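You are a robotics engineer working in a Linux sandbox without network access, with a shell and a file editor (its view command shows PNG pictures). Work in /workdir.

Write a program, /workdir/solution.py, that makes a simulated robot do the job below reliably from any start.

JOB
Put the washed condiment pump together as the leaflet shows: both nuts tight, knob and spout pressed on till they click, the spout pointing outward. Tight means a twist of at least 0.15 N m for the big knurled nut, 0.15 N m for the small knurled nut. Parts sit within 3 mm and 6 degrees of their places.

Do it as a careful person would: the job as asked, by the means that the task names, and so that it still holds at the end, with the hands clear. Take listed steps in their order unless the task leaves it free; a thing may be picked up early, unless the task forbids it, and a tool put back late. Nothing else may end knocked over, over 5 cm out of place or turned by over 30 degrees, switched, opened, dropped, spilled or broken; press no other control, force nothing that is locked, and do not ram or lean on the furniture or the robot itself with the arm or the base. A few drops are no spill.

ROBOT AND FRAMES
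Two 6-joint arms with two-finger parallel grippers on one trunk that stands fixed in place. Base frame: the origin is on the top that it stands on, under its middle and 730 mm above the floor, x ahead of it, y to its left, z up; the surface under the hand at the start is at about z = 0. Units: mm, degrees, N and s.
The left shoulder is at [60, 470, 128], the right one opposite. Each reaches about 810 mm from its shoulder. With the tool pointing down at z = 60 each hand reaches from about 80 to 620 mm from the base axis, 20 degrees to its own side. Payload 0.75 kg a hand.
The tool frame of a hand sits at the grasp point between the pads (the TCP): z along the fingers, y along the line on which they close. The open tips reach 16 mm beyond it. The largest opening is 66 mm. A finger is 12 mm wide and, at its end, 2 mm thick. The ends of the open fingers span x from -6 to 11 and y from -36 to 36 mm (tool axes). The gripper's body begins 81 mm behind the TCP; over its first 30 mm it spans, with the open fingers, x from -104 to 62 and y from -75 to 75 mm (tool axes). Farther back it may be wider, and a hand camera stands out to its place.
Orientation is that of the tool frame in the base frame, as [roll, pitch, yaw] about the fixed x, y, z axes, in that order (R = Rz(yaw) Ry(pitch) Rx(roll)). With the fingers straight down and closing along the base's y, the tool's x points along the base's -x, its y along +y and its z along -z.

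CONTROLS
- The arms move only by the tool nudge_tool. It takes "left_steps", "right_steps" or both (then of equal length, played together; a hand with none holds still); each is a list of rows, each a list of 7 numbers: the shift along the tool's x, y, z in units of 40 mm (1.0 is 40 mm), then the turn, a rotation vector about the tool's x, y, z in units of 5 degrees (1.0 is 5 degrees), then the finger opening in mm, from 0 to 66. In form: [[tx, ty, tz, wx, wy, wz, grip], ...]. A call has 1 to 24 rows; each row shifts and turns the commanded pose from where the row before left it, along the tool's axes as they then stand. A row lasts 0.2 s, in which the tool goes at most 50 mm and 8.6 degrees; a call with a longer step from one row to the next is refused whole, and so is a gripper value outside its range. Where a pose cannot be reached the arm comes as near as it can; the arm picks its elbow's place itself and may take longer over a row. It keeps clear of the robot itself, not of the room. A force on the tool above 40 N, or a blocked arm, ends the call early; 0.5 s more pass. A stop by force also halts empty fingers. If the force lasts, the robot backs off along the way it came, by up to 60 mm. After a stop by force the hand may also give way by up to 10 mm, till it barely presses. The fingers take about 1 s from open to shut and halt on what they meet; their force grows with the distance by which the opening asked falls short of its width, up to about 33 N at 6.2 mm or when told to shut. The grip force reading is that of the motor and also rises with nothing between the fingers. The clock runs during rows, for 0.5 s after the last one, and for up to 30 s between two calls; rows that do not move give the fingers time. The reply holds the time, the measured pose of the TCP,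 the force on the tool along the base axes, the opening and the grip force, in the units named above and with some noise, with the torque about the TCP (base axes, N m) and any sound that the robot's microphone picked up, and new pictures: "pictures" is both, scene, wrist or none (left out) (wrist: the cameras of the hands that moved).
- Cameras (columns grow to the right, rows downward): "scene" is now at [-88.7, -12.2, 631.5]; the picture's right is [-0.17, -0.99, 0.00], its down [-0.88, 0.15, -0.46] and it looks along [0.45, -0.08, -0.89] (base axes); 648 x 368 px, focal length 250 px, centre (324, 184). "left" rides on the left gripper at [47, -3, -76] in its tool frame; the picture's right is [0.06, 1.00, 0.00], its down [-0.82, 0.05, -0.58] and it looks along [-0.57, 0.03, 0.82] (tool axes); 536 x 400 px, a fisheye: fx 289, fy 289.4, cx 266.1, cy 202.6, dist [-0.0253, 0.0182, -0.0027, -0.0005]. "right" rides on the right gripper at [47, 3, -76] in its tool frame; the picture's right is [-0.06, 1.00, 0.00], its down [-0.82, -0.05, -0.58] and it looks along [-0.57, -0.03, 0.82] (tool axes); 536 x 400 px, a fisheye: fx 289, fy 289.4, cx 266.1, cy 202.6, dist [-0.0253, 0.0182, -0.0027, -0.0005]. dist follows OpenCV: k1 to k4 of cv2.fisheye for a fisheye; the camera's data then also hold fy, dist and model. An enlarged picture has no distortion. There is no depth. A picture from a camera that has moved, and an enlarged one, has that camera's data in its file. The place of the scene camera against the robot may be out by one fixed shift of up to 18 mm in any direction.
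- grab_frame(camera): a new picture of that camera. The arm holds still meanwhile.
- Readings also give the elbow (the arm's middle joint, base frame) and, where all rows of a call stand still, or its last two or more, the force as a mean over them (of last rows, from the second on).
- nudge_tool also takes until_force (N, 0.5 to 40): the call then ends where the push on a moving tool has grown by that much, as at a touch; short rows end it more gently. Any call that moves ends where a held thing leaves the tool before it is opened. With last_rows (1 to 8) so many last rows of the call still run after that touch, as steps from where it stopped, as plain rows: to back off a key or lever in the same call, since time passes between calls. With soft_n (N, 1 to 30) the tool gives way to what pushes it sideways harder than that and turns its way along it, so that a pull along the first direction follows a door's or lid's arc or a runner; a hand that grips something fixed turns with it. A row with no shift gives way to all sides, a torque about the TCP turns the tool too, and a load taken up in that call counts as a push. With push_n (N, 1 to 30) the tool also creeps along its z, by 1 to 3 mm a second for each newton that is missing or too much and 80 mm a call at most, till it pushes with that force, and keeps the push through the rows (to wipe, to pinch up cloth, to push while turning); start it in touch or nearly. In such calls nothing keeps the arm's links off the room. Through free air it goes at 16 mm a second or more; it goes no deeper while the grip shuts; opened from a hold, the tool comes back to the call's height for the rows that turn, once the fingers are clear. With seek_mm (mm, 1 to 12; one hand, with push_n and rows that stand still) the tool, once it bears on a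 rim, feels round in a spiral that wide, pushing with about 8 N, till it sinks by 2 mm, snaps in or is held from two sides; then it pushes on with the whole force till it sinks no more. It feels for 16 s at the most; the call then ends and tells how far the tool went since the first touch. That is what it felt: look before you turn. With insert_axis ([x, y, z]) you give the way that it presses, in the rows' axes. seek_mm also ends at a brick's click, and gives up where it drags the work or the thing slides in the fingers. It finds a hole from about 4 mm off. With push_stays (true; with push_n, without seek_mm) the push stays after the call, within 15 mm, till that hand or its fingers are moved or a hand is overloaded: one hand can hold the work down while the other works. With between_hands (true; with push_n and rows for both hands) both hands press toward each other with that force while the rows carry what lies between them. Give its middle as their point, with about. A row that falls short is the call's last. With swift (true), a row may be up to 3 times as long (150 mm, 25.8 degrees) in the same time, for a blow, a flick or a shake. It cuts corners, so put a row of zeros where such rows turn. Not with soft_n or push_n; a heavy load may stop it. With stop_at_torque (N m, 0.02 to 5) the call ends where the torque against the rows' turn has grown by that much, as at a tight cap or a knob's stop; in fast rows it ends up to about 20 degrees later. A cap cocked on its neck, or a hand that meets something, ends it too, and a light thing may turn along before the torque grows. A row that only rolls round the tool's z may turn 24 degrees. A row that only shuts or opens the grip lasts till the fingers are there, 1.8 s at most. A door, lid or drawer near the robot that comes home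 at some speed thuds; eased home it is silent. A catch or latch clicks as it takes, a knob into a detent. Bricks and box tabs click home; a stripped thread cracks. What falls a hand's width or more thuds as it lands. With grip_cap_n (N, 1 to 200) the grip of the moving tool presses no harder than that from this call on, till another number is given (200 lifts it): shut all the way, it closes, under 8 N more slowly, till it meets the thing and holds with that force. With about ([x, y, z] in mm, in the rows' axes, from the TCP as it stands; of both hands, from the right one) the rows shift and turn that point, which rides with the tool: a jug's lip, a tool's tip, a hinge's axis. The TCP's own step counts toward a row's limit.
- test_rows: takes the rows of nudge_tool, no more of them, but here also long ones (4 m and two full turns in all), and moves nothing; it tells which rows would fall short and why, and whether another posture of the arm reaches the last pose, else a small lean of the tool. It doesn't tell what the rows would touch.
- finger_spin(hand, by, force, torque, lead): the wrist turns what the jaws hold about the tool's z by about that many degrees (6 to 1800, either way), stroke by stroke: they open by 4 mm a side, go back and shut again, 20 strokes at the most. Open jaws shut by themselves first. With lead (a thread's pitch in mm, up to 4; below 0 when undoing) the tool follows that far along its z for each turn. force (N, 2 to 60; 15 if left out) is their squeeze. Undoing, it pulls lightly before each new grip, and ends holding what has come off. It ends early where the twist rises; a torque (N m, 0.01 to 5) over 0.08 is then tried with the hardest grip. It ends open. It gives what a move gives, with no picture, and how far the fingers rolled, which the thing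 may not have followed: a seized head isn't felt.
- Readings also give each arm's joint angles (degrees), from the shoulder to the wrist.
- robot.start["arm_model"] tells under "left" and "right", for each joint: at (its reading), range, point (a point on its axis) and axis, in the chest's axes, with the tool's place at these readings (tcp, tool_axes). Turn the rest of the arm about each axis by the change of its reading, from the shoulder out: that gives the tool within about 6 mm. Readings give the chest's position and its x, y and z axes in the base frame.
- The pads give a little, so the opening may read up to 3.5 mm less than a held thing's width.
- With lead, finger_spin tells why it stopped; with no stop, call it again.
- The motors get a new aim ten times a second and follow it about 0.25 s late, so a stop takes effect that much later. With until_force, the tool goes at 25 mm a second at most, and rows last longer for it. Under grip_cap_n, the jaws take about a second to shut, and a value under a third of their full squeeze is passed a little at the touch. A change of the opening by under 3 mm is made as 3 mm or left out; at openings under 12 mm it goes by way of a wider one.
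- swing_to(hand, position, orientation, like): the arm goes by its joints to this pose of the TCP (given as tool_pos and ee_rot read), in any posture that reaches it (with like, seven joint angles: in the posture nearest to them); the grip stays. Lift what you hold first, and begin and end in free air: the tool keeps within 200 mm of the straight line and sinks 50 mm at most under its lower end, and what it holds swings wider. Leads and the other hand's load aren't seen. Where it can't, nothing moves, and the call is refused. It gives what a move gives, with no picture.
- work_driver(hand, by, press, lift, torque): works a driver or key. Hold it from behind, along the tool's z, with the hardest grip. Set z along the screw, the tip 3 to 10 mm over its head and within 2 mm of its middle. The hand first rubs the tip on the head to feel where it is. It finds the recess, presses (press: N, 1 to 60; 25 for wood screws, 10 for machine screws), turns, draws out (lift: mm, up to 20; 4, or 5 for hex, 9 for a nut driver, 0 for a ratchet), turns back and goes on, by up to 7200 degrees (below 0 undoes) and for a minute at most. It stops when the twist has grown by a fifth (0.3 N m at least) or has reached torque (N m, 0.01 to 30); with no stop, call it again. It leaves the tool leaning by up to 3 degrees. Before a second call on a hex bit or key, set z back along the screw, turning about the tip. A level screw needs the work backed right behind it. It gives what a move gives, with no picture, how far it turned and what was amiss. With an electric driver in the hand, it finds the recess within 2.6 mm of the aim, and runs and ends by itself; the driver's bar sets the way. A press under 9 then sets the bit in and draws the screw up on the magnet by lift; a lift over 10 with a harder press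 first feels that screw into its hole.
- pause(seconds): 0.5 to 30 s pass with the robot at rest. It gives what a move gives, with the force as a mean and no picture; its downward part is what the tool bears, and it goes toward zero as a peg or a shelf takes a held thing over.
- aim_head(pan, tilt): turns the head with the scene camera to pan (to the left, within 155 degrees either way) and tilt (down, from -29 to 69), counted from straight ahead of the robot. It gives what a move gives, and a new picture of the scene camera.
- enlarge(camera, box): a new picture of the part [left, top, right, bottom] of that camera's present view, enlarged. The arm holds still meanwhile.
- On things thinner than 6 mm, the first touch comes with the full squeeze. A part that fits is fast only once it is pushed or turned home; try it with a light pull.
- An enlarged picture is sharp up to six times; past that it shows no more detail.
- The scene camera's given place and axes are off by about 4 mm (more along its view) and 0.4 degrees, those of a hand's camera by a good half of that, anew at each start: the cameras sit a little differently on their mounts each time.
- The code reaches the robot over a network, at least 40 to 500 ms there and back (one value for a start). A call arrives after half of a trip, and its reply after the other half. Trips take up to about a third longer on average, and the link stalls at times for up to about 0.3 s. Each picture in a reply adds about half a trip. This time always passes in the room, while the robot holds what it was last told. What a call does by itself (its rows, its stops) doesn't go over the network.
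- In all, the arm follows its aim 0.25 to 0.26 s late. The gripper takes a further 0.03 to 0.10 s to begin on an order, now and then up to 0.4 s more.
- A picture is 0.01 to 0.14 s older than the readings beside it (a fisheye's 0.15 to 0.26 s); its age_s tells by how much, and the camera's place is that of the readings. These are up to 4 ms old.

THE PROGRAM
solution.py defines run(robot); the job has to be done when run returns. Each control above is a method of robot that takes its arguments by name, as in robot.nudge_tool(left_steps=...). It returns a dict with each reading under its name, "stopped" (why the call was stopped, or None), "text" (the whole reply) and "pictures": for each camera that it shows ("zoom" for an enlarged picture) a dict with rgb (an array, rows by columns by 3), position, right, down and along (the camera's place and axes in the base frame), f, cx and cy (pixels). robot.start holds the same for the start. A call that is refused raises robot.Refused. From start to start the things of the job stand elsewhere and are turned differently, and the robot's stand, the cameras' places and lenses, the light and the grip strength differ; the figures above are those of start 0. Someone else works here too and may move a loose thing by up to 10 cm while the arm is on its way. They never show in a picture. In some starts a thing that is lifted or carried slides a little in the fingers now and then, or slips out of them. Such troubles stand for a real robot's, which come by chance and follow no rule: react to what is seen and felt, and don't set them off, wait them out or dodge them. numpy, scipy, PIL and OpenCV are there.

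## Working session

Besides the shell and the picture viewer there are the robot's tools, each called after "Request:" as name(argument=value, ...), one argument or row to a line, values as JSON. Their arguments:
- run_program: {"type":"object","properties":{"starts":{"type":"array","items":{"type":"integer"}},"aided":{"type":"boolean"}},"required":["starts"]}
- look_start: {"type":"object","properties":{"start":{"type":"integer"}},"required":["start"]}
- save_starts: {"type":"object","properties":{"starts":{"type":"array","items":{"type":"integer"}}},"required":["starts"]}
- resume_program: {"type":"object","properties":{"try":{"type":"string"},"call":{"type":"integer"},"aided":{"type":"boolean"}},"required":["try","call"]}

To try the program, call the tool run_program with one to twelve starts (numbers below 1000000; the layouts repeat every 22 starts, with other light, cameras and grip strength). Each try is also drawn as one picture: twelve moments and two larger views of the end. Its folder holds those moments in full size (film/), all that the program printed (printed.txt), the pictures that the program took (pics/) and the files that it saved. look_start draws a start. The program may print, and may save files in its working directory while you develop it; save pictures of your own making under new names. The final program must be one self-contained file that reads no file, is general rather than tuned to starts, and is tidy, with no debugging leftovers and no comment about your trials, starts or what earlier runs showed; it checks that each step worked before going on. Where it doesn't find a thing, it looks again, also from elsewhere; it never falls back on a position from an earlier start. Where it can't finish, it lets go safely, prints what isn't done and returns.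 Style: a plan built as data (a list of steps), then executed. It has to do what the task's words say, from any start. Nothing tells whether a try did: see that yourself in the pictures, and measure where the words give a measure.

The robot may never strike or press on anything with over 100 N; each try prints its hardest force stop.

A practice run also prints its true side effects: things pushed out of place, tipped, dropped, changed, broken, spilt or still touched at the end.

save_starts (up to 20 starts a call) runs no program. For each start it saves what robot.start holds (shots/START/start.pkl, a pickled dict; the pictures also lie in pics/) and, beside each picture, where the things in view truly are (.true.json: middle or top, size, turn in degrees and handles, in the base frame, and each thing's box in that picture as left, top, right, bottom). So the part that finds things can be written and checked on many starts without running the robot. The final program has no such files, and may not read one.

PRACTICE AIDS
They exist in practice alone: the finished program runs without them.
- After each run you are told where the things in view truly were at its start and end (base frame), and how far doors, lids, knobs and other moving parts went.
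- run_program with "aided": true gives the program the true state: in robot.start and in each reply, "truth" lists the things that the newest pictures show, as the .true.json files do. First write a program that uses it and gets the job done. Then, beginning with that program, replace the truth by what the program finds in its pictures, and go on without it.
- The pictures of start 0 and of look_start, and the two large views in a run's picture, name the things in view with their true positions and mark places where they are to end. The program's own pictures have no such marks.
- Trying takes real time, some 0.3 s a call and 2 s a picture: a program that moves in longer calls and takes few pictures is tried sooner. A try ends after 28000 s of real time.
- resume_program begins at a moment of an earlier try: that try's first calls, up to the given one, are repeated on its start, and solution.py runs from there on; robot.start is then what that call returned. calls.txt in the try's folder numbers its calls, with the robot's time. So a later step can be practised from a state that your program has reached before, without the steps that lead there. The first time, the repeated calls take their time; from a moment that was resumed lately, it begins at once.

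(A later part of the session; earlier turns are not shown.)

```bash
cd /workdir; wc -l src/* dev/*.py; ls runs | tail -5; cat src/10_geom.py src/20_shapes.py
```

```text
   102 src/10_geom.py
   290 src/20_shapes.py
   199 src/30_vision.py
    66 src/40_chain.py
    89 src/45_parts.py
   235 src/50_arm.py
    79 src/60_bench.py
   210 src/65_grasps.py
   177 src/70_search.py
   109 src/75_eyes.py
   139 src/80_hands.py
    32 dev/arm0.py
    35 dev/base.py
     4 dev/build.py
    26 dev/dbg.py
    32 dev/det.py
    24 dev/known.py
    44 dev/lib.py
    95 dev/models.py
    15 dev/mont.py
    43 dev/p1.py
    75 dev/p2.py
    27 dev/p3.py
    37 dev/p4.py
    16 dev/p5.py
    16 dev/p6.py
    11 dev/plot.py
     5 dev/t1.py
    15 dev/t10.py
    18 dev/t11.py
    38 dev/t12.py
    14 dev/t13.py
    38 dev/t14.py
    14 dev/t15.py
     5 dev/t16.py
    21 dev/t17.py
    18 dev/t18.py
    11 dev/t19.py
    19 dev/t2.py
    13 dev/t20.py
    21 dev/t21.py
     6 dev/t22.py
    13 dev/t23.py
    12 dev/t24.py
     8 dev/t25.py
    14 dev/t26.py
    15 dev/t27.py
    10 dev/t28.py
    20 dev/t29.py
    19 dev/t3.py
     9 dev/t30.py
    13 dev/t31.py
    16 dev/t4.py
    37 dev/t5.py
     9 dev/t6.py
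     4 dev/t7.py
    10 dev/t8.py
    28 dev/t9.py
    57 dev/trace.py
  2777 total
037_start0
038_start0
039_start0
040_start0
041_start0
import copy
import functools
import itertools
from collections import namedtuple

import cv2
import numpy as np
from scipy import ndimage
from scipy.linalg import block_diag
from scipy.spatial import ConvexHull, cKDTree
from scipy.spatial.transform import Rotation


class Setback(Exception):
    """A try went wrong; the message says how."""


# ---------------------------------------------------------------------------
# Geometry. Lengths are in mm, angles in degrees, poses are 4 x 4 matrices.
# ---------------------------------------------------------------------------

X, Y, Z = np.eye(3)
norm, inverse = np.linalg.norm, np.linalg.inv


def vec(*values):
    return np.array(values, float)


def unit(v):
    return v / np.maximum(norm(v, axis=-1, keepdims=True), 1e-12)


def turn(rotvec):
    return Rotation.from_rotvec(np.radians(rotvec)).as_matrix()


def rotvec_of(R):
    return np.degrees(Rotation.from_matrix(R).as_rotvec())


def angle_between(a, b):
    return np.degrees(np.arctan2(norm(np.cross(a, b)), np.dot(a, b)))


def turn_onto(a, b):
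    """The shortest rotation that takes direction a to direction b."""
    return turn(unit(np.cross(a, b)) * angle_between(a, b))


def heading(degrees):
    return vec(np.cos(np.radians(degrees)), np.sin(np.radians(degrees)), 0)


def bearing(v):
    return np.degrees(np.arctan2(v[1], v[0]))


def wrap(degrees):
    return (degrees + 180) % 360 - 180


def frame(p=(0, 0, 0), R=None):
    T = np.eye(4)
    T[:3, 3] = p
    if R is not None:
        T[:3, :3] = R
    return T


def apply(T, points):
    return np.asarray(points, float) @ T[:3, :3].T + T[:3, 3]


def shifted(T, v):
    return frame(T[:3, 3] + v, T[:3, :3])


def about(pivot, R):
    """The motion that turns space by R round a point."""
    return frame(pivot - R @ pivot, R)


def motion(x, pivot):
    """The motion given by a shift x[:3] and a rotation vector x[3:] round a point."""
    return shifted(about(pivot, turn(x[3:])), x[:3])


def difference(A, B):
    """Shift and rotation vector, in base axes, that take pose B to pose A."""
    return np.r_[A[:3, 3] - B[:3, 3], rotvec_of(A[:3, :3] @ B[:3, :3].T)]


def between(A, B, share):
    d = difference(B, A) * share
    return frame(A[:3, 3] + d[:3], turn(d[3:]) @ A[:3, :3])


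def spread(*sigmas):
    return np.diag(np.square(np.array(sigmas, float)))


# ---------------------------------------------------------------------------
# Shapes. Each tells which of its edges an eye sees and which points it hides.
# ---------------------------------------------------------------------------

SKIN = 0.2


@functools.lru_cache(maxsize=None)
def spokes(count):
    a = np.arange(count) * 2 * np.pi / count
    c, s, o = np.cos(a), np.sin(a), np.zeros(count)
    return np.c_[c, s, o], np.c_[-s, c, o]


def circle(radius, step):
    """Directions outward and along a circle, about a step apart on it."""
    return spokes(int(min(max(2 * np.pi * radius / step, 10), 120)))


def segment(a, b, step):
    count = min(max(round(norm(b - a) / step), 1), 60)
    share = (np.arange(count)[:, None] + 0.5) / count
    return a + share * (b - a), np.tile(unit(b - a), (count, 1))


def joined(pieces):
    if not pieces:
        return np.zeros((0, 3)), np.zeros((0, 3))
    return tuple(np.concatenate(column) for column in zip(*pieces))


def clipped(normals, offsets, points, eye):
    """The stretch of each line of sight that lies inside a set of half-spaces."""
    height = points @ normals.T - offsets
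    rate = (eye - points) @ normals.T
    rate = np.where(np.abs(rate) < 1e-9, 1e-9, rate)
    t = -height / rate
    return np.where(rate < 0, t, 0).max(1, initial=0), np.where(rate > 0, t, 1).min(1, initial=1)


class Lathe:
    """A convex turned solid. profile: (radius, height) from the foot up; rings:
    (radius, height, facing) of further circles on its top (1), foot (-1) or side (0)."""

    def __init__(self, profile, rings=(), place=None, rims=(True, True)):
        self.profile = np.array(profile, float)
        self.rings, self.rims = rings, rims
        self.place = np.eye(4) if place is None else place
        self.back = inverse(self.place)
        d = np.diff(self.profile, axis=0)
        self.faces = np.vstack([(0, -1), unit(np.c_[d[:, 1], -d[:, 0]]), (0, 1)])
        self.radius = self.profile[:, 0].max()
        self.low, self.high = self.profile[0, 1], self.profile[-1, 1]

    def edges(self, eye, step):
        eye = apply(self.back, eye)
        pieces = []
        last = len(self.profile) - 1
        for i, (r, z) in enumerate(self.profile):
            if (i == 0 and not self.rims[0]) or (i == last and not self.rims[1]):
                continue
            out, along = circle(r, step)
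            pair = self.faces[i:i + 2]
            front = np.outer(out @ eye - r, pair[:, 0]) + (eye[2] - z) * pair[:, 1] > 0
            sharp = pair[0] @ pair[1] < 0.8
            seen = front.any(1) if sharp else front[:, 0] != front[:, 1]
            pieces.append(((out * r + z * Z)[seen], along[seen]))
        for (r0, z0), (r1, z1), (nr, nz) in zip(self.profile, self.profile[1:], self.faces[1:]):
            cosine = (r0 - nz * (eye[2] - z0) / max(nr, 1e-6)) / max(np.hypot(*eye[:2]), 1e-6)
            if abs(cosine) < 1 and np.hypot(r1 - r0, z1 - z0) > 0.4 * step:
                for side in (1, -1):
                    out = heading(bearing(eye) + side * np.degrees(np.arccos(cosine)))
                    pieces.append(segment(out * r0 + z0 * Z, out * r1 + z1 * Z, step))
        for r, z, facing in self.rings:
            out, along = circle(r, step)
            seen = np.full(len(out), (eye[2] - z) * facing > 0) if facing else out @ eye > r
            pieces.append(((out * r + z * Z)[seen], along[seen]))
        points, tangents = joined(pieces)
        return apply(self.place, points), tangents @ self.place[:3, :3].T

    def hides(self, points, eye, grow=0.0):
        points, eye = apply(self.back, points), apply(self.back, eye)
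        grow -= SKIN
        t0, t1 = clipped(np.array([Z, -Z]), vec(self.high + grow, grow - self.low), points, eye)
        p, d = points[:, :2], (eye - points)[:, :2]
        a = np.maximum((d * d).sum(1), 1e-9)
        b = (p * d).sum(1)
        disc = b * b - a * ((p * p).sum(1) - (self.radius + grow) ** 2)
        root = np.sqrt(np.maximum(disc, 0))
        return (disc > 0) & (np.maximum(t0, (-b - root) / a) < np.minimum(t1, (-b + root) / a))

    def beads(self):
        """Points that stand for the solid's surface in clearance tests."""
        heights = np.linspace(self.low, self.high, int((self.high - self.low) / 7) + 2)
        ring = circle(self.radius, 7)[0] * self.radius
        lids = [ring * share + z * Z for z in (self.low, self.high) for share in (0.5,) if self.radius > 10]
        return apply(self.place, np.concatenate([ring + z * Z for z in heights] + lids))


def drum(radius, low, high, **more):
    return Lathe([(radius, low), (radius, high)], **more)


def pipe(a, b, radius, **more):
    a, b = np.array(a, float), np.array(b, float)
    return drum(radius, 0, norm(b - a), place=frame(a, turn_onto(Z, b - a)), **more)


class Ball:
    def __init__(self, radius):
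        self.radius, self.centre = radius, radius * Z

    def edges(self, eye, step):
        d = eye - self.centre
        sine = self.radius / norm(d)
        out, along = circle(self.radius, step)
        R = turn_onto(Z, d)
        return self.centre + self.radius * (out * np.sqrt(1 - sine ** 2) + sine * Z) @ R.T, along @ R.T

    def hides(self, points, eye, grow=0.0):
        d = unit(eye - points)
        ahead = np.clip(((self.centre - points) * d).sum(1), 0, norm(eye - points, axis=1))
        return norm(points + ahead[:, None] * d - self.centre, axis=1) < self.radius + grow - SKIN

    def beads(self):
        return np.vstack([circle(self.radius, 7)[0] * self.radius + self.centre, 0 * Z, 2 * self.centre])


class Slab:
    """An upright prism on a convex outline (anticlockwise); holes: (x, y, radius)."""

    def __init__(self, outline, low, high, holes=()):
        self.corners = np.c_[np.array(outline, float), np.zeros(len(outline))]
        self.ends = np.roll(self.corners, -1, axis=0)
        self.sides = unit(np.cross(self.ends - self.corners, Z))
        self.low, self.high, self.holes = low, high, holes
        self.normals = np.vstack([self.sides, Z, -Z])
        self.offsets = np.r_[(self.sides * self.corners).sum(1), high, -low]

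    def edges(self, eye, step):
        pieces = []
        front = self.normals @ eye > self.offsets
        for z, face in ((self.high, front[-2]), (self.low, front[-1])):
            for a, b, side in zip(self.corners, self.ends, front):
                if face or side:
                    pieces.append(segment(a + z * Z, b + z * Z, step))
            for x, y, r in self.holes:
                out, along = circle(r, step)
                rim = out * r + (x, y, z)
                seen = ~self.hides(rim, eye)
                pieces.append((rim[seen], along[seen]))
        return joined(pieces)

    def hides(self, points, eye, grow=0.0):
        t0, t1 = clipped(self.normals, self.offsets + grow - SKIN, points, eye)
        hidden = t0 < t1
        for x, y, r in self.holes:
            off = [norm((points + t[:, None] * (eye - points))[:, :2] - (x, y), axis=1) for t in (t0, t1)]
            hidden &= np.maximum(*off) > r - grow + SKIN
        return hidden

    def covers(self, points, margin=0.0):
        """Whether points lie over or under the outline."""
        return (points @ self.sides.T < self.offsets[:-2] + margin).all(-1)

    def beads(self):
        rim = np.concatenate([segment(a, b, 7)[0] for a, b in zip(self.corners, self.ends)])
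        grid = np.array(list(itertools.product(*map(np.arange, rim.min(0)[:2], rim.max(0)[:2], (9, 9)), [0])))
        inner = grid[self.covers(grid, -3)]
        for x, y, r in self.holes:
            inner = inner[norm(inner - (x, y, 0), axis=1) > r]
        return np.concatenate([inner + self.high * Z, rim + self.high * Z, rim + self.low * Z])


class Hull:
    """The convex hull of some corners."""

    def __init__(self, corners):
        self.corners = np.array(corners, float)
        hull = ConvexHull(self.corners)
        self.normals, self.offsets = hull.equations[:, :3], -hull.equations[:, 3]
        self.creases = [(i, j, np.intersect1d(hull.simplices[i], hull.simplices[j]))
                        for i, row in enumerate(hull.neighbors) for j in row if i < j]

    def edges(self, eye, step):
        front = self.normals @ eye > self.offsets
        return joined([segment(*self.corners[ends], step) for i, j, ends in self.creases if front[i] != front[j]])

    def hides(self, points, eye, grow=0.0):
        t0, t1 = clipped(self.normals, self.offsets + grow - SKIN, points, eye)
        return t0 < t1

    def beads(self):
        return self.corners


def block(*spans):
    return Hull(list(itertools.product(*spans)))


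class Coil:
    """A round wire wound through the given heights, so many of them to a turn."""

    def __init__(self, radius, wire, heights, per_turn):
        self.wire, self.heights = wire, heights
        self.turns = np.arange(len(heights)) / per_turn
        self.path = np.c_[radius * np.cos(2 * np.pi * self.turns), radius * np.sin(2 * np.pi * self.turns), heights]
        self.along = unit(np.gradient(self.path, axis=0))
        self.envelope = drum(radius + wire, heights[0] - wire, heights[-1] + wire)

    def edges(self, eye, step):
        every = max(1, int(step / 1.5))
        path, along = (np.tile(values[::every], (2, 1)) for values in (self.path, self.along))
        way = eye - path
        points = path + self.wire * unit(np.cross(along, way)) * np.repeat((1, -1), len(path) // 2)[:, None]
        ahead = -2 * (path * way)[:, :2].sum(1) / np.maximum((way[:, :2] ** 2).sum(1), 1e-9)
        crossing = points + ahead[:, None] * way
        turns = (np.arctan2(crossing[:, 1], crossing[:, 0]) / (2 * np.pi) % 1)[:, None] + np.arange(self.turns[-1])
        gap = np.abs(np.interp(turns, self.turns, self.heights) - crossing[:, 2:]).min(1)
        seen = (ahead < 0) | (gap * norm(unit(way)[:, :2], axis=1) > self.wire)
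        return points[seen], along[seen]

    def hides(self, points, eye, grow=0.0):
        return self.envelope.hides(points, eye, grow)

    def beads(self):
        return self.envelope.beads()


def oblong(length, width, corner=0.0):
    outline = []
    for quarter, (sx, sy) in enumerate(((1, 1), (-1, 1), (-1, -1), (1, -1))):
        centre = vec(sx * (length / 2 - corner), sy * (width / 2 - corner))
        for a in np.linspace(0, 90, 6) if corner else (0,):
            outline.append(centre + corner * heading(90 * quarter + a)[:2])
    return outline


class Thing:
    """Shapes at a pose in the base frame. doubt is the pose's covariance round its middle."""

    def __init__(self, name, shapes, T=None):
        self.name, self.shapes = name, shapes
        self.T = np.eye(4) if T is None else T
        self.doubt = spread(1, 1, 1, 1, 1, 1)
        self.cloud = np.concatenate([shape.beads() for shape in shapes])
        self.centre = (self.cloud.min(0) + self.cloud.max(0)) / 2
        self.radius = norm(self.cloud - self.centre, axis=1).max()

    @property
    def middle(self):
        return apply(self.T, self.centre)

    @property
    def axis(self):
        return self.T[:3, 2]

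    def at(self, T):
        other = copy.copy(self)
        other.T = T
        return other

    def moved(self, move):
        return self.at(move @ self.T)

    def beads(self):
        return apply(self.T, self.cloud)

    def edges(self, eye, step):
        eye = apply(inverse(self.T), eye)
        pieces = [shape.edges(eye, step) for shape in self.shapes]
        points, tangents = joined(pieces)
        if len(pieces) > 1:
            owner = np.repeat(np.arange(len(pieces)), [len(piece[0]) for piece in pieces])
            hidden = np.any([shape.hides(points, eye) & (owner != i) for i, shape in enumerate(self.shapes)], axis=0)
            points, tangents = points[~hidden], tangents[~hidden]
        return apply(self.T, points), tangents @ self.T[:3, :3].T

    def hides(self, points, eye, grow=0.0):
        hidden = norm(np.cross(self.middle - eye, unit(points - eye)), axis=1) < self.radius + grow + 2
        if hidden.any():
            back = inverse(self.T)
            points, eye = apply(back, points[hidden]), apply(back, eye)
            hidden[hidden] = np.any([shape.hides(points, eye, grow) for shape in self.shapes], axis=0)
        return hidden

    def contains(self, points):
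        back = inverse(self.T)
        points = apply(back, points)
        return np.any([shape.hides(points, points + 0.01, -1.0) for shape in self.shapes], axis=0)
```

```bash
cd /workdir; cat src/30_vision.py src/40_chain.py
```

```text
# ---------------------------------------------------------------------------
# Pictures, and fitting shapes to their edges.
# ---------------------------------------------------------------------------

Fit = namedtuple("Fit", "move share count information")


def doubled(normals):
    return np.c_[normals[:, 0] ** 2 - normals[:, 1] ** 2, 2 * normals.prod(1)].astype(np.float32)


class View:
    """A picture with its lens and its camera's pose."""

    def __init__(self, picture, T=None):
        self.image = cv2.GaussianBlur(picture["rgb"].astype(np.float32), (0, 0), 0.8)
        self.size = vec(*self.image.shape[1::-1])
        self.focal = vec(picture["f"], picture.get("fy", picture["f"]))
        self.centre = vec(picture["cx"], picture["cy"]) - 0.5
        self.dist = picture.get("dist")
        axes = np.c_[picture["right"], picture["down"], picture["along"]]
        self.told = frame(picture["position"], Rotation.from_matrix(axes).as_matrix())
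        self.T = self.told if T is None else T
        self.fields = {}

    @property
    def eye(self):
        return self.T[:3, 3]

    def project(self, points):
        p = (np.atleast_2d(points) - self.eye) @ self.T[:3, :3]
        if self.dist is None:
            return p[:, :2] / np.maximum(p[:, 2:], 1e-3) * self.focal + self.centre
        r = np.maximum(norm(p[:, :2], axis=1), 1e-9)
        theta = np.arctan2(r, p[:, 2])
        bent = theta * np.polyval([*self.dist[::-1], 1], np.minimum(theta, 1.3) ** 2)
        return p[:, :2] * (bent / r)[:, None] * self.focal + self.centre

    def rays(self, pixels):
        p = (np.atleast_2d(pixels) - self.centre) / self.focal
        if self.dist is not None:
            bent = theta = np.maximum(norm(p, axis=1), 1e-9)
            for _ in range(4):
                theta = bent / np.polyval([*self.dist[::-1], 1], theta ** 2)
            p = p * (np.tan(theta) / bent)[:, None]
        return unit(np.c_[p, np.ones(len(p))]) @ self.T[:3, :3].T

    def on_level(self, pixels, z):
        d = self.rays(pixels)
        return self.eye + d * ((z - self.eye[2]) / np.minimum(d[:, 2], -1e-3))[:, None]

    def scale(self, point):
        """Pixels per mm at a point."""
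        return self.focal[0] / norm(point - self.eye)

    def inside(self, pixels, margin=3):
        return ((pixels >= margin) & (pixels <= self.size - 1 - margin)).all(1)

    def sample(self, pixels, image=None):
        grid = np.atleast_3d(pixels).astype(np.float32) if pixels.ndim > 2 else pixels[None].astype(np.float32)
        values = cv2.remap(self.image if image is None else image, grid, None, cv2.INTER_LINEAR,
                           borderMode=cv2.BORDER_REPLICATE)
        return values if pixels.ndim > 2 else values[0]

    def outline(self, things, hiders=(), spacing=4.0):
        """Visible edge points of the things: in space, in the picture, and their normals there."""
        pieces = []
        for thing in things:
            points, tangents = thing.edges(self.eye, spacing / self.scale(thing.T[:3, 3]))
            seen = self.inside(self.project(points))
            for other in things:
                if other is not thing:
                    seen &= ~other.hides(points, self.eye)
            for other in hiders:
                seen &= ~other.hides(points, self.eye, 1.0)
            pieces.append((points[seen], tangents[seen]))
        points, tangents = joined(pieces)
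        pixels = self.project(points)
        along = self.project(points + 0.1 * tangents) - pixels
        return points, pixels, unit(along)[:, ::-1] * (1, -1)

    def seek_edges(self, pixels, normals, reach):
        """For each point the way along its normal to the likeliest edge, and that edge's weight."""
        k = np.arange(-reach - 1.5, reach + 1.6, 0.5)
        line = pixels[:, None] + k[None, :, None] * normals[:, None]
        aside = (normals[:, ::-1] * (1.5, -1.5))[:, None]
        strips = [self.sample(line + s * aside) for s in (-1, 0, 1)]
        profile = sum(strips) / 3
        slope = norm(profile[:, 4:] - profile[:, :-4], axis=2) / 2
        sideways = norm(strips[2] - strips[0], axis=2)[:, 3:-3] / 3
        before, here, after = slope[:, :-2], slope[:, 1:-1], slope[:, 2:]
        strength = here / (here + 8.0) * ((here > before) & (here >= after) & (here > 2 * sideways) & (here > 2))
        k = k[3:-3]
        best = np.argmax(strength * np.exp(-0.5 * (k / reach) ** 2), axis=1)
        pick = np.arange(len(pixels)), best
        curve = np.minimum(before[pick] - 2 * here[pick] + after[pick], -1e-6)
        return k[best] + 0.25 * (before[pick] - after[pick]) / curve, strength[pick]

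    def field(self, blur):
        """Edge direction (doubled angle) times strength, spread by a blur."""
        if not self.fields:
            gx, gy = (cv2.Sobel(self.image, cv2.CV_32F, *d, scale=1 / 8) for d in ((1, 0), (0, 1)))
            a, b = (gx * gx - gy * gy).sum(2), 2 * (gx * gy).sum(2)
            power = np.hypot(a, b) + 1e-6
            slope, half = np.sqrt(power), np.arctan2(b, a) / 2
            here = np.dstack(np.meshgrid(np.arange(self.size[0]), np.arange(self.size[1])))
            step = np.dstack([np.cos(half), np.sin(half)])
            crest = (slope >= self.sample(here + step, slope)) & (slope > self.sample(here - step, slope))
            weight = crest * power / (power + 36.0) * (slope > 2.5)
            self.fields[0] = (np.dstack([a, b]) * (weight / power)[..., None]).astype(np.float32)
        if blur not in self.fields:
            wide = cv2.GaussianBlur(self.fields[0], (0, 0), blur) * (2.5 * blur)
            self.fields[blur] = wide / np.maximum(norm(wide, axis=2, keepdims=True), 1)
        return self.fields[blur]

    def slide(self, pixels, normals, reach, blur=1.5):
        """How well an outline lies on edges for each shift within reach: (scores, shifts)."""
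        stride = max(1, int(blur))
        k = np.arange(-int(reach / stride + 1), int(reach / stride + 1) + 1) * stride
        spots = np.round(pixels).astype(int)
        low, high = spots.min(0) + k[0], spots.max(0) + k[-1] + 1
        patch = np.zeros((*(high - low)[::-1], 2), np.float32)
        a, b = np.maximum(low, 0), np.minimum(high, self.size.astype(int))
        patch[a[1] - low[1]:b[1] - low[1], a[0] - low[0]:b[0] - low[0]] = self.field(blur)[a[1]:b[1], a[0]:b[0]]
        shifts, pitch = np.dstack(np.meshgrid(k, k)), (1, patch.shape[1])
        found = patch.view(np.complex64).take(((spots - low) @ pitch)[:, None] + (shifts @ pitch).ravel())
        scores = (doubled(normals).view(np.complex64).conj().T @ found).real / len(spots)
        return scores.reshape(len(k), len(k)), shifts

    def agreement(self, things, hiders=(), blur=1.5):
        """How well the things' outline lies on edges, from about 0 to 1."""
        _, pixels, normals = self.outline(things, hiders)
        if len(pixels) < 8:
            return 0.0
        return float((self.sample(pixels, self.field(blur)) * doubled(normals)).sum(1).mean())

    def best_shift(self, things, reach, hiders=(), blur=1.5):
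        """The shift in the picture that lays the things' outline best on edges, and its score."""
        _, pixels, normals = self.outline(things, hiders, 5.0)
        if len(pixels) < 8:
            return np.zeros(2), 0.0
        scores, shifts = self.slide(pixels, normals, reach, blur)
        best = np.unravel_index(np.argmax(scores), scores.shape)
        return shifts[best].astype(float), float(scores[best])


def fit(things, view, pivot, doubt, start=None, hiders=(), reaches=(6, 4, 3, 2, 1.5, 1.5)):
    """The common motion of the things that lays their edges on those in the view.

    doubt is the covariance, before looking, of the shift and of the turn round the pivot. The things
    may also look a little too large or small, so their size tells only roughly how far off they are."""
    prior = block_diag(inverse(doubt), 1 / 0.15 ** 2)
    x = np.zeros(6) if start is None else np.array(start, float)
    result = Fit(motion(x, pivot), 0.0, 0, np.zeros((6, 6)))
    for reach in reaches:
        move = motion(x, pivot)
        points, pixels, normals = view.outline([thing.moved(move) for thing in things], hiders)
        if len(points) < 4:
            return result
        slopes = np.stack([((view.project(points + 0.01 * e) - pixels) * normals).sum(1) * 100 for e in (X, Y, Z)], 1)
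        outward = points - points.mean(0)
        J = np.c_[slopes, np.radians(np.cross(points - pivot - x[:3], slopes)),
                  (slopes * outward).sum(1) / np.sqrt((outward ** 2).sum(1).mean())]
        blur = np.maximum(0.25 * norm(slopes, axis=1), 1)
        gap, strength = view.seek_edges(pixels, normals, max(reach, 1.5 * np.median(blur)))
        step = np.zeros(7)
        trust = min(1.0, 60 / len(gap)) / (0.35 * blur) ** 2
        for _ in range(6):
            weight = trust * strength / (1 + ((gap - J @ step) / np.maximum(0.25 * reach + 0.1, 0.5 * blur)) ** 2) ** 1.5
            total = J.T @ (J * weight[:, None]) + prior
            step = np.linalg.solve(total, J.T @ (weight * gap) - prior[:, :6] @ x)
        x = np.r_[x[:3] + step[:3], rotvec_of(turn(step[3:6]) @ turn(x[3:]))]
        share = np.mean((strength > 0) & (np.abs(gap - J @ step) < blur))
        information = (total - prior - np.outer(total[6], total[6]) / total[6, 6])[:6, :6]
        result = Fit(motion(x, pivot), float(share), len(gap), information)
    return result


def sight(things, view, pivot, doubt, hiders=(), rolls=(0,)):
    """Like fit, but it first searches the picture as widely as the doubt asks for."""
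    points, pixels, _ = view.outline(things, hiders)
    if len(points) < 8:
        return Fit(np.eye(4), 0.0, 0, np.zeros((6, 6)))
    spot = points[np.argmin(norm(pixels - pixels.mean(0), axis=1))]
    J = np.transpose([view.project(apply(motion(0.01 * e, pivot), spot))[0] - view.project(spot)[0]
                      for e in np.eye(6)]) * 100
    scatter = J @ doubt @ J.T + 0.01 * np.eye(2)
    reach = min(3 * np.sqrt(np.linalg.eigvalsh(scatter)[-1]), 120)
    trials = []
    for roll in rolls:
        spun = about(view.eye, turn(unit(spot - view.eye) * roll))
        shift, score = view.best_shift([thing.moved(spun) for thing in things], reach, hiders, 3 if reach > 25 else 1.5)
        trials.append((score, motion(doubt @ J.T @ np.linalg.solve(scatter, shift), pivot) @ spun))
    move = max(trials, key=lambda trial: trial[0])[1]
    start = np.r_[apply(move, pivot) - pivot, rotvec_of(move[:3, :3])]
    reaches = [r for r in (12, 9, 6, 4) if r < reach / 3] + [3, 2, 1.5, 1.5]
    return fit(things, view, pivot, doubt, start, hiders, reaches)


# ---------------------------------------------------------------------------
# Kinematics of an arm: waist, shoulder, elbow, forearm roll, wrist, wrist roll.
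# ---------------------------------------------------------------------------

JOINTS = [0, 1, 3, 4, 5, 6]
JOINT_AXES = np.array([Z, Y, Y, Z, Y, Z])
DOWN = np.diag([-1.0, 1.0, -1.0])


def hinge(axis, degrees):
    c, s = np.cos(np.radians(degrees)), np.sin(np.radians(degrees))
    return np.array([[c, -s, 0], [s, c, 0], [0, 0, 1]] if axis[2] else [[c, 0, s], [0, 1, 0], [-s, 0, c]])


class Chain:
    def __init__(self, model, chest):
        at, axes, points = (np.array(model[key], float)[JOINTS] for key in ("at", "axis", "point"))
        shoulder, elbow, wrist = points[[1, 2, 4]]
        self.signs = np.ones(6)
        R = np.eye(3)
        for j, axis in enumerate(JOINT_AXES):
            self.signs[j] = np.sign(axes[j] @ R @ axis)
            R = R @ hinge(axis, self.signs[j] * at[j])
            if j == 1:
                upper = R.T @ (elbow - shoulder) * (1, 0, 1)
        self.shoulder = shoulder + chest[2] * Z
        self.links = np.array([0 * Z, upper, 0 * Z, norm(wrist - elbow) * Z, 0 * Z, norm(model["tcp"] - wrist) * Z])
        self.low, self.high = np.sort(np.array(model["range"])[JOINTS] * self.signs[:, None]).T

    def skeleton(self, q):
        """The joints' places and axes, and the tool's pose."""
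        p, R, places, axes = self.shoulder, np.eye(3), [], []
        for axis, angle, link in zip(JOINT_AXES, q, self.links):
            R = R @ hinge(axis, angle)
            places.append(p)
            axes.append(R @ axis)
            p = p + R @ link
        return np.array(places), np.array(axes), frame(p, R)

    def pose(self, q):
        return self.skeleton(q)[2]

    def jacobian(self, q):
        places, axes, T = self.skeleton(q)
        return np.vstack([np.radians(np.cross(axes, T[:3, 3] - places)).T, axes.T])

    def postures(self, T):
        """The joint angles that reach poses with the elbow up and the wrist bent down; NaN where none do."""
        R = T[..., :3, :3]
        w = T[..., :3, 3] - R @ self.links[5] - self.shoulder
        a, b, c = norm(self.links[1]), self.links[3, 2], norm(w, axis=-1)
        c = np.where((c > abs(a - b) + 20) & (c < a + b - 2), c, np.nan)
        waist = np.arctan2(w[..., 1], w[..., 0])
        lean = np.arccos(w[..., 2] / c)
        shoulder = lean - np.arccos((a * a + c * c - b * b) / (2 * a * c)) - np.radians(angle_between(self.links[1], Z))
        fore = lean + np.arccos((b * b + c * c - a * a) / (2 * b * c))
        along = np.stack([np.sin(fore) * np.cos(waist), np.sin(fore) * np.sin(waist), np.cos(fore)], axis=-1)
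        side = np.stack([-np.sin(waist), np.cos(waist), 0 * waist], axis=-1)
        R = np.stack([np.cross(side, along), side, along], axis=-2) @ R
        roll, spin = np.arctan2(R[..., 1, 2], R[..., 0, 2]), np.arctan2(R[..., 2, 1], -R[..., 2, 0])
        bend = np.arccos(np.clip(R[..., 2, 2], -1, 1))
        return np.degrees(np.stack([waist, shoulder, fore - shoulder, roll, bend, spin], axis=-1))

    def room(self, q):
        """Degrees left to the nearest joint limit."""
        return np.minimum(q - self.low, self.high - q).min(-1)
```

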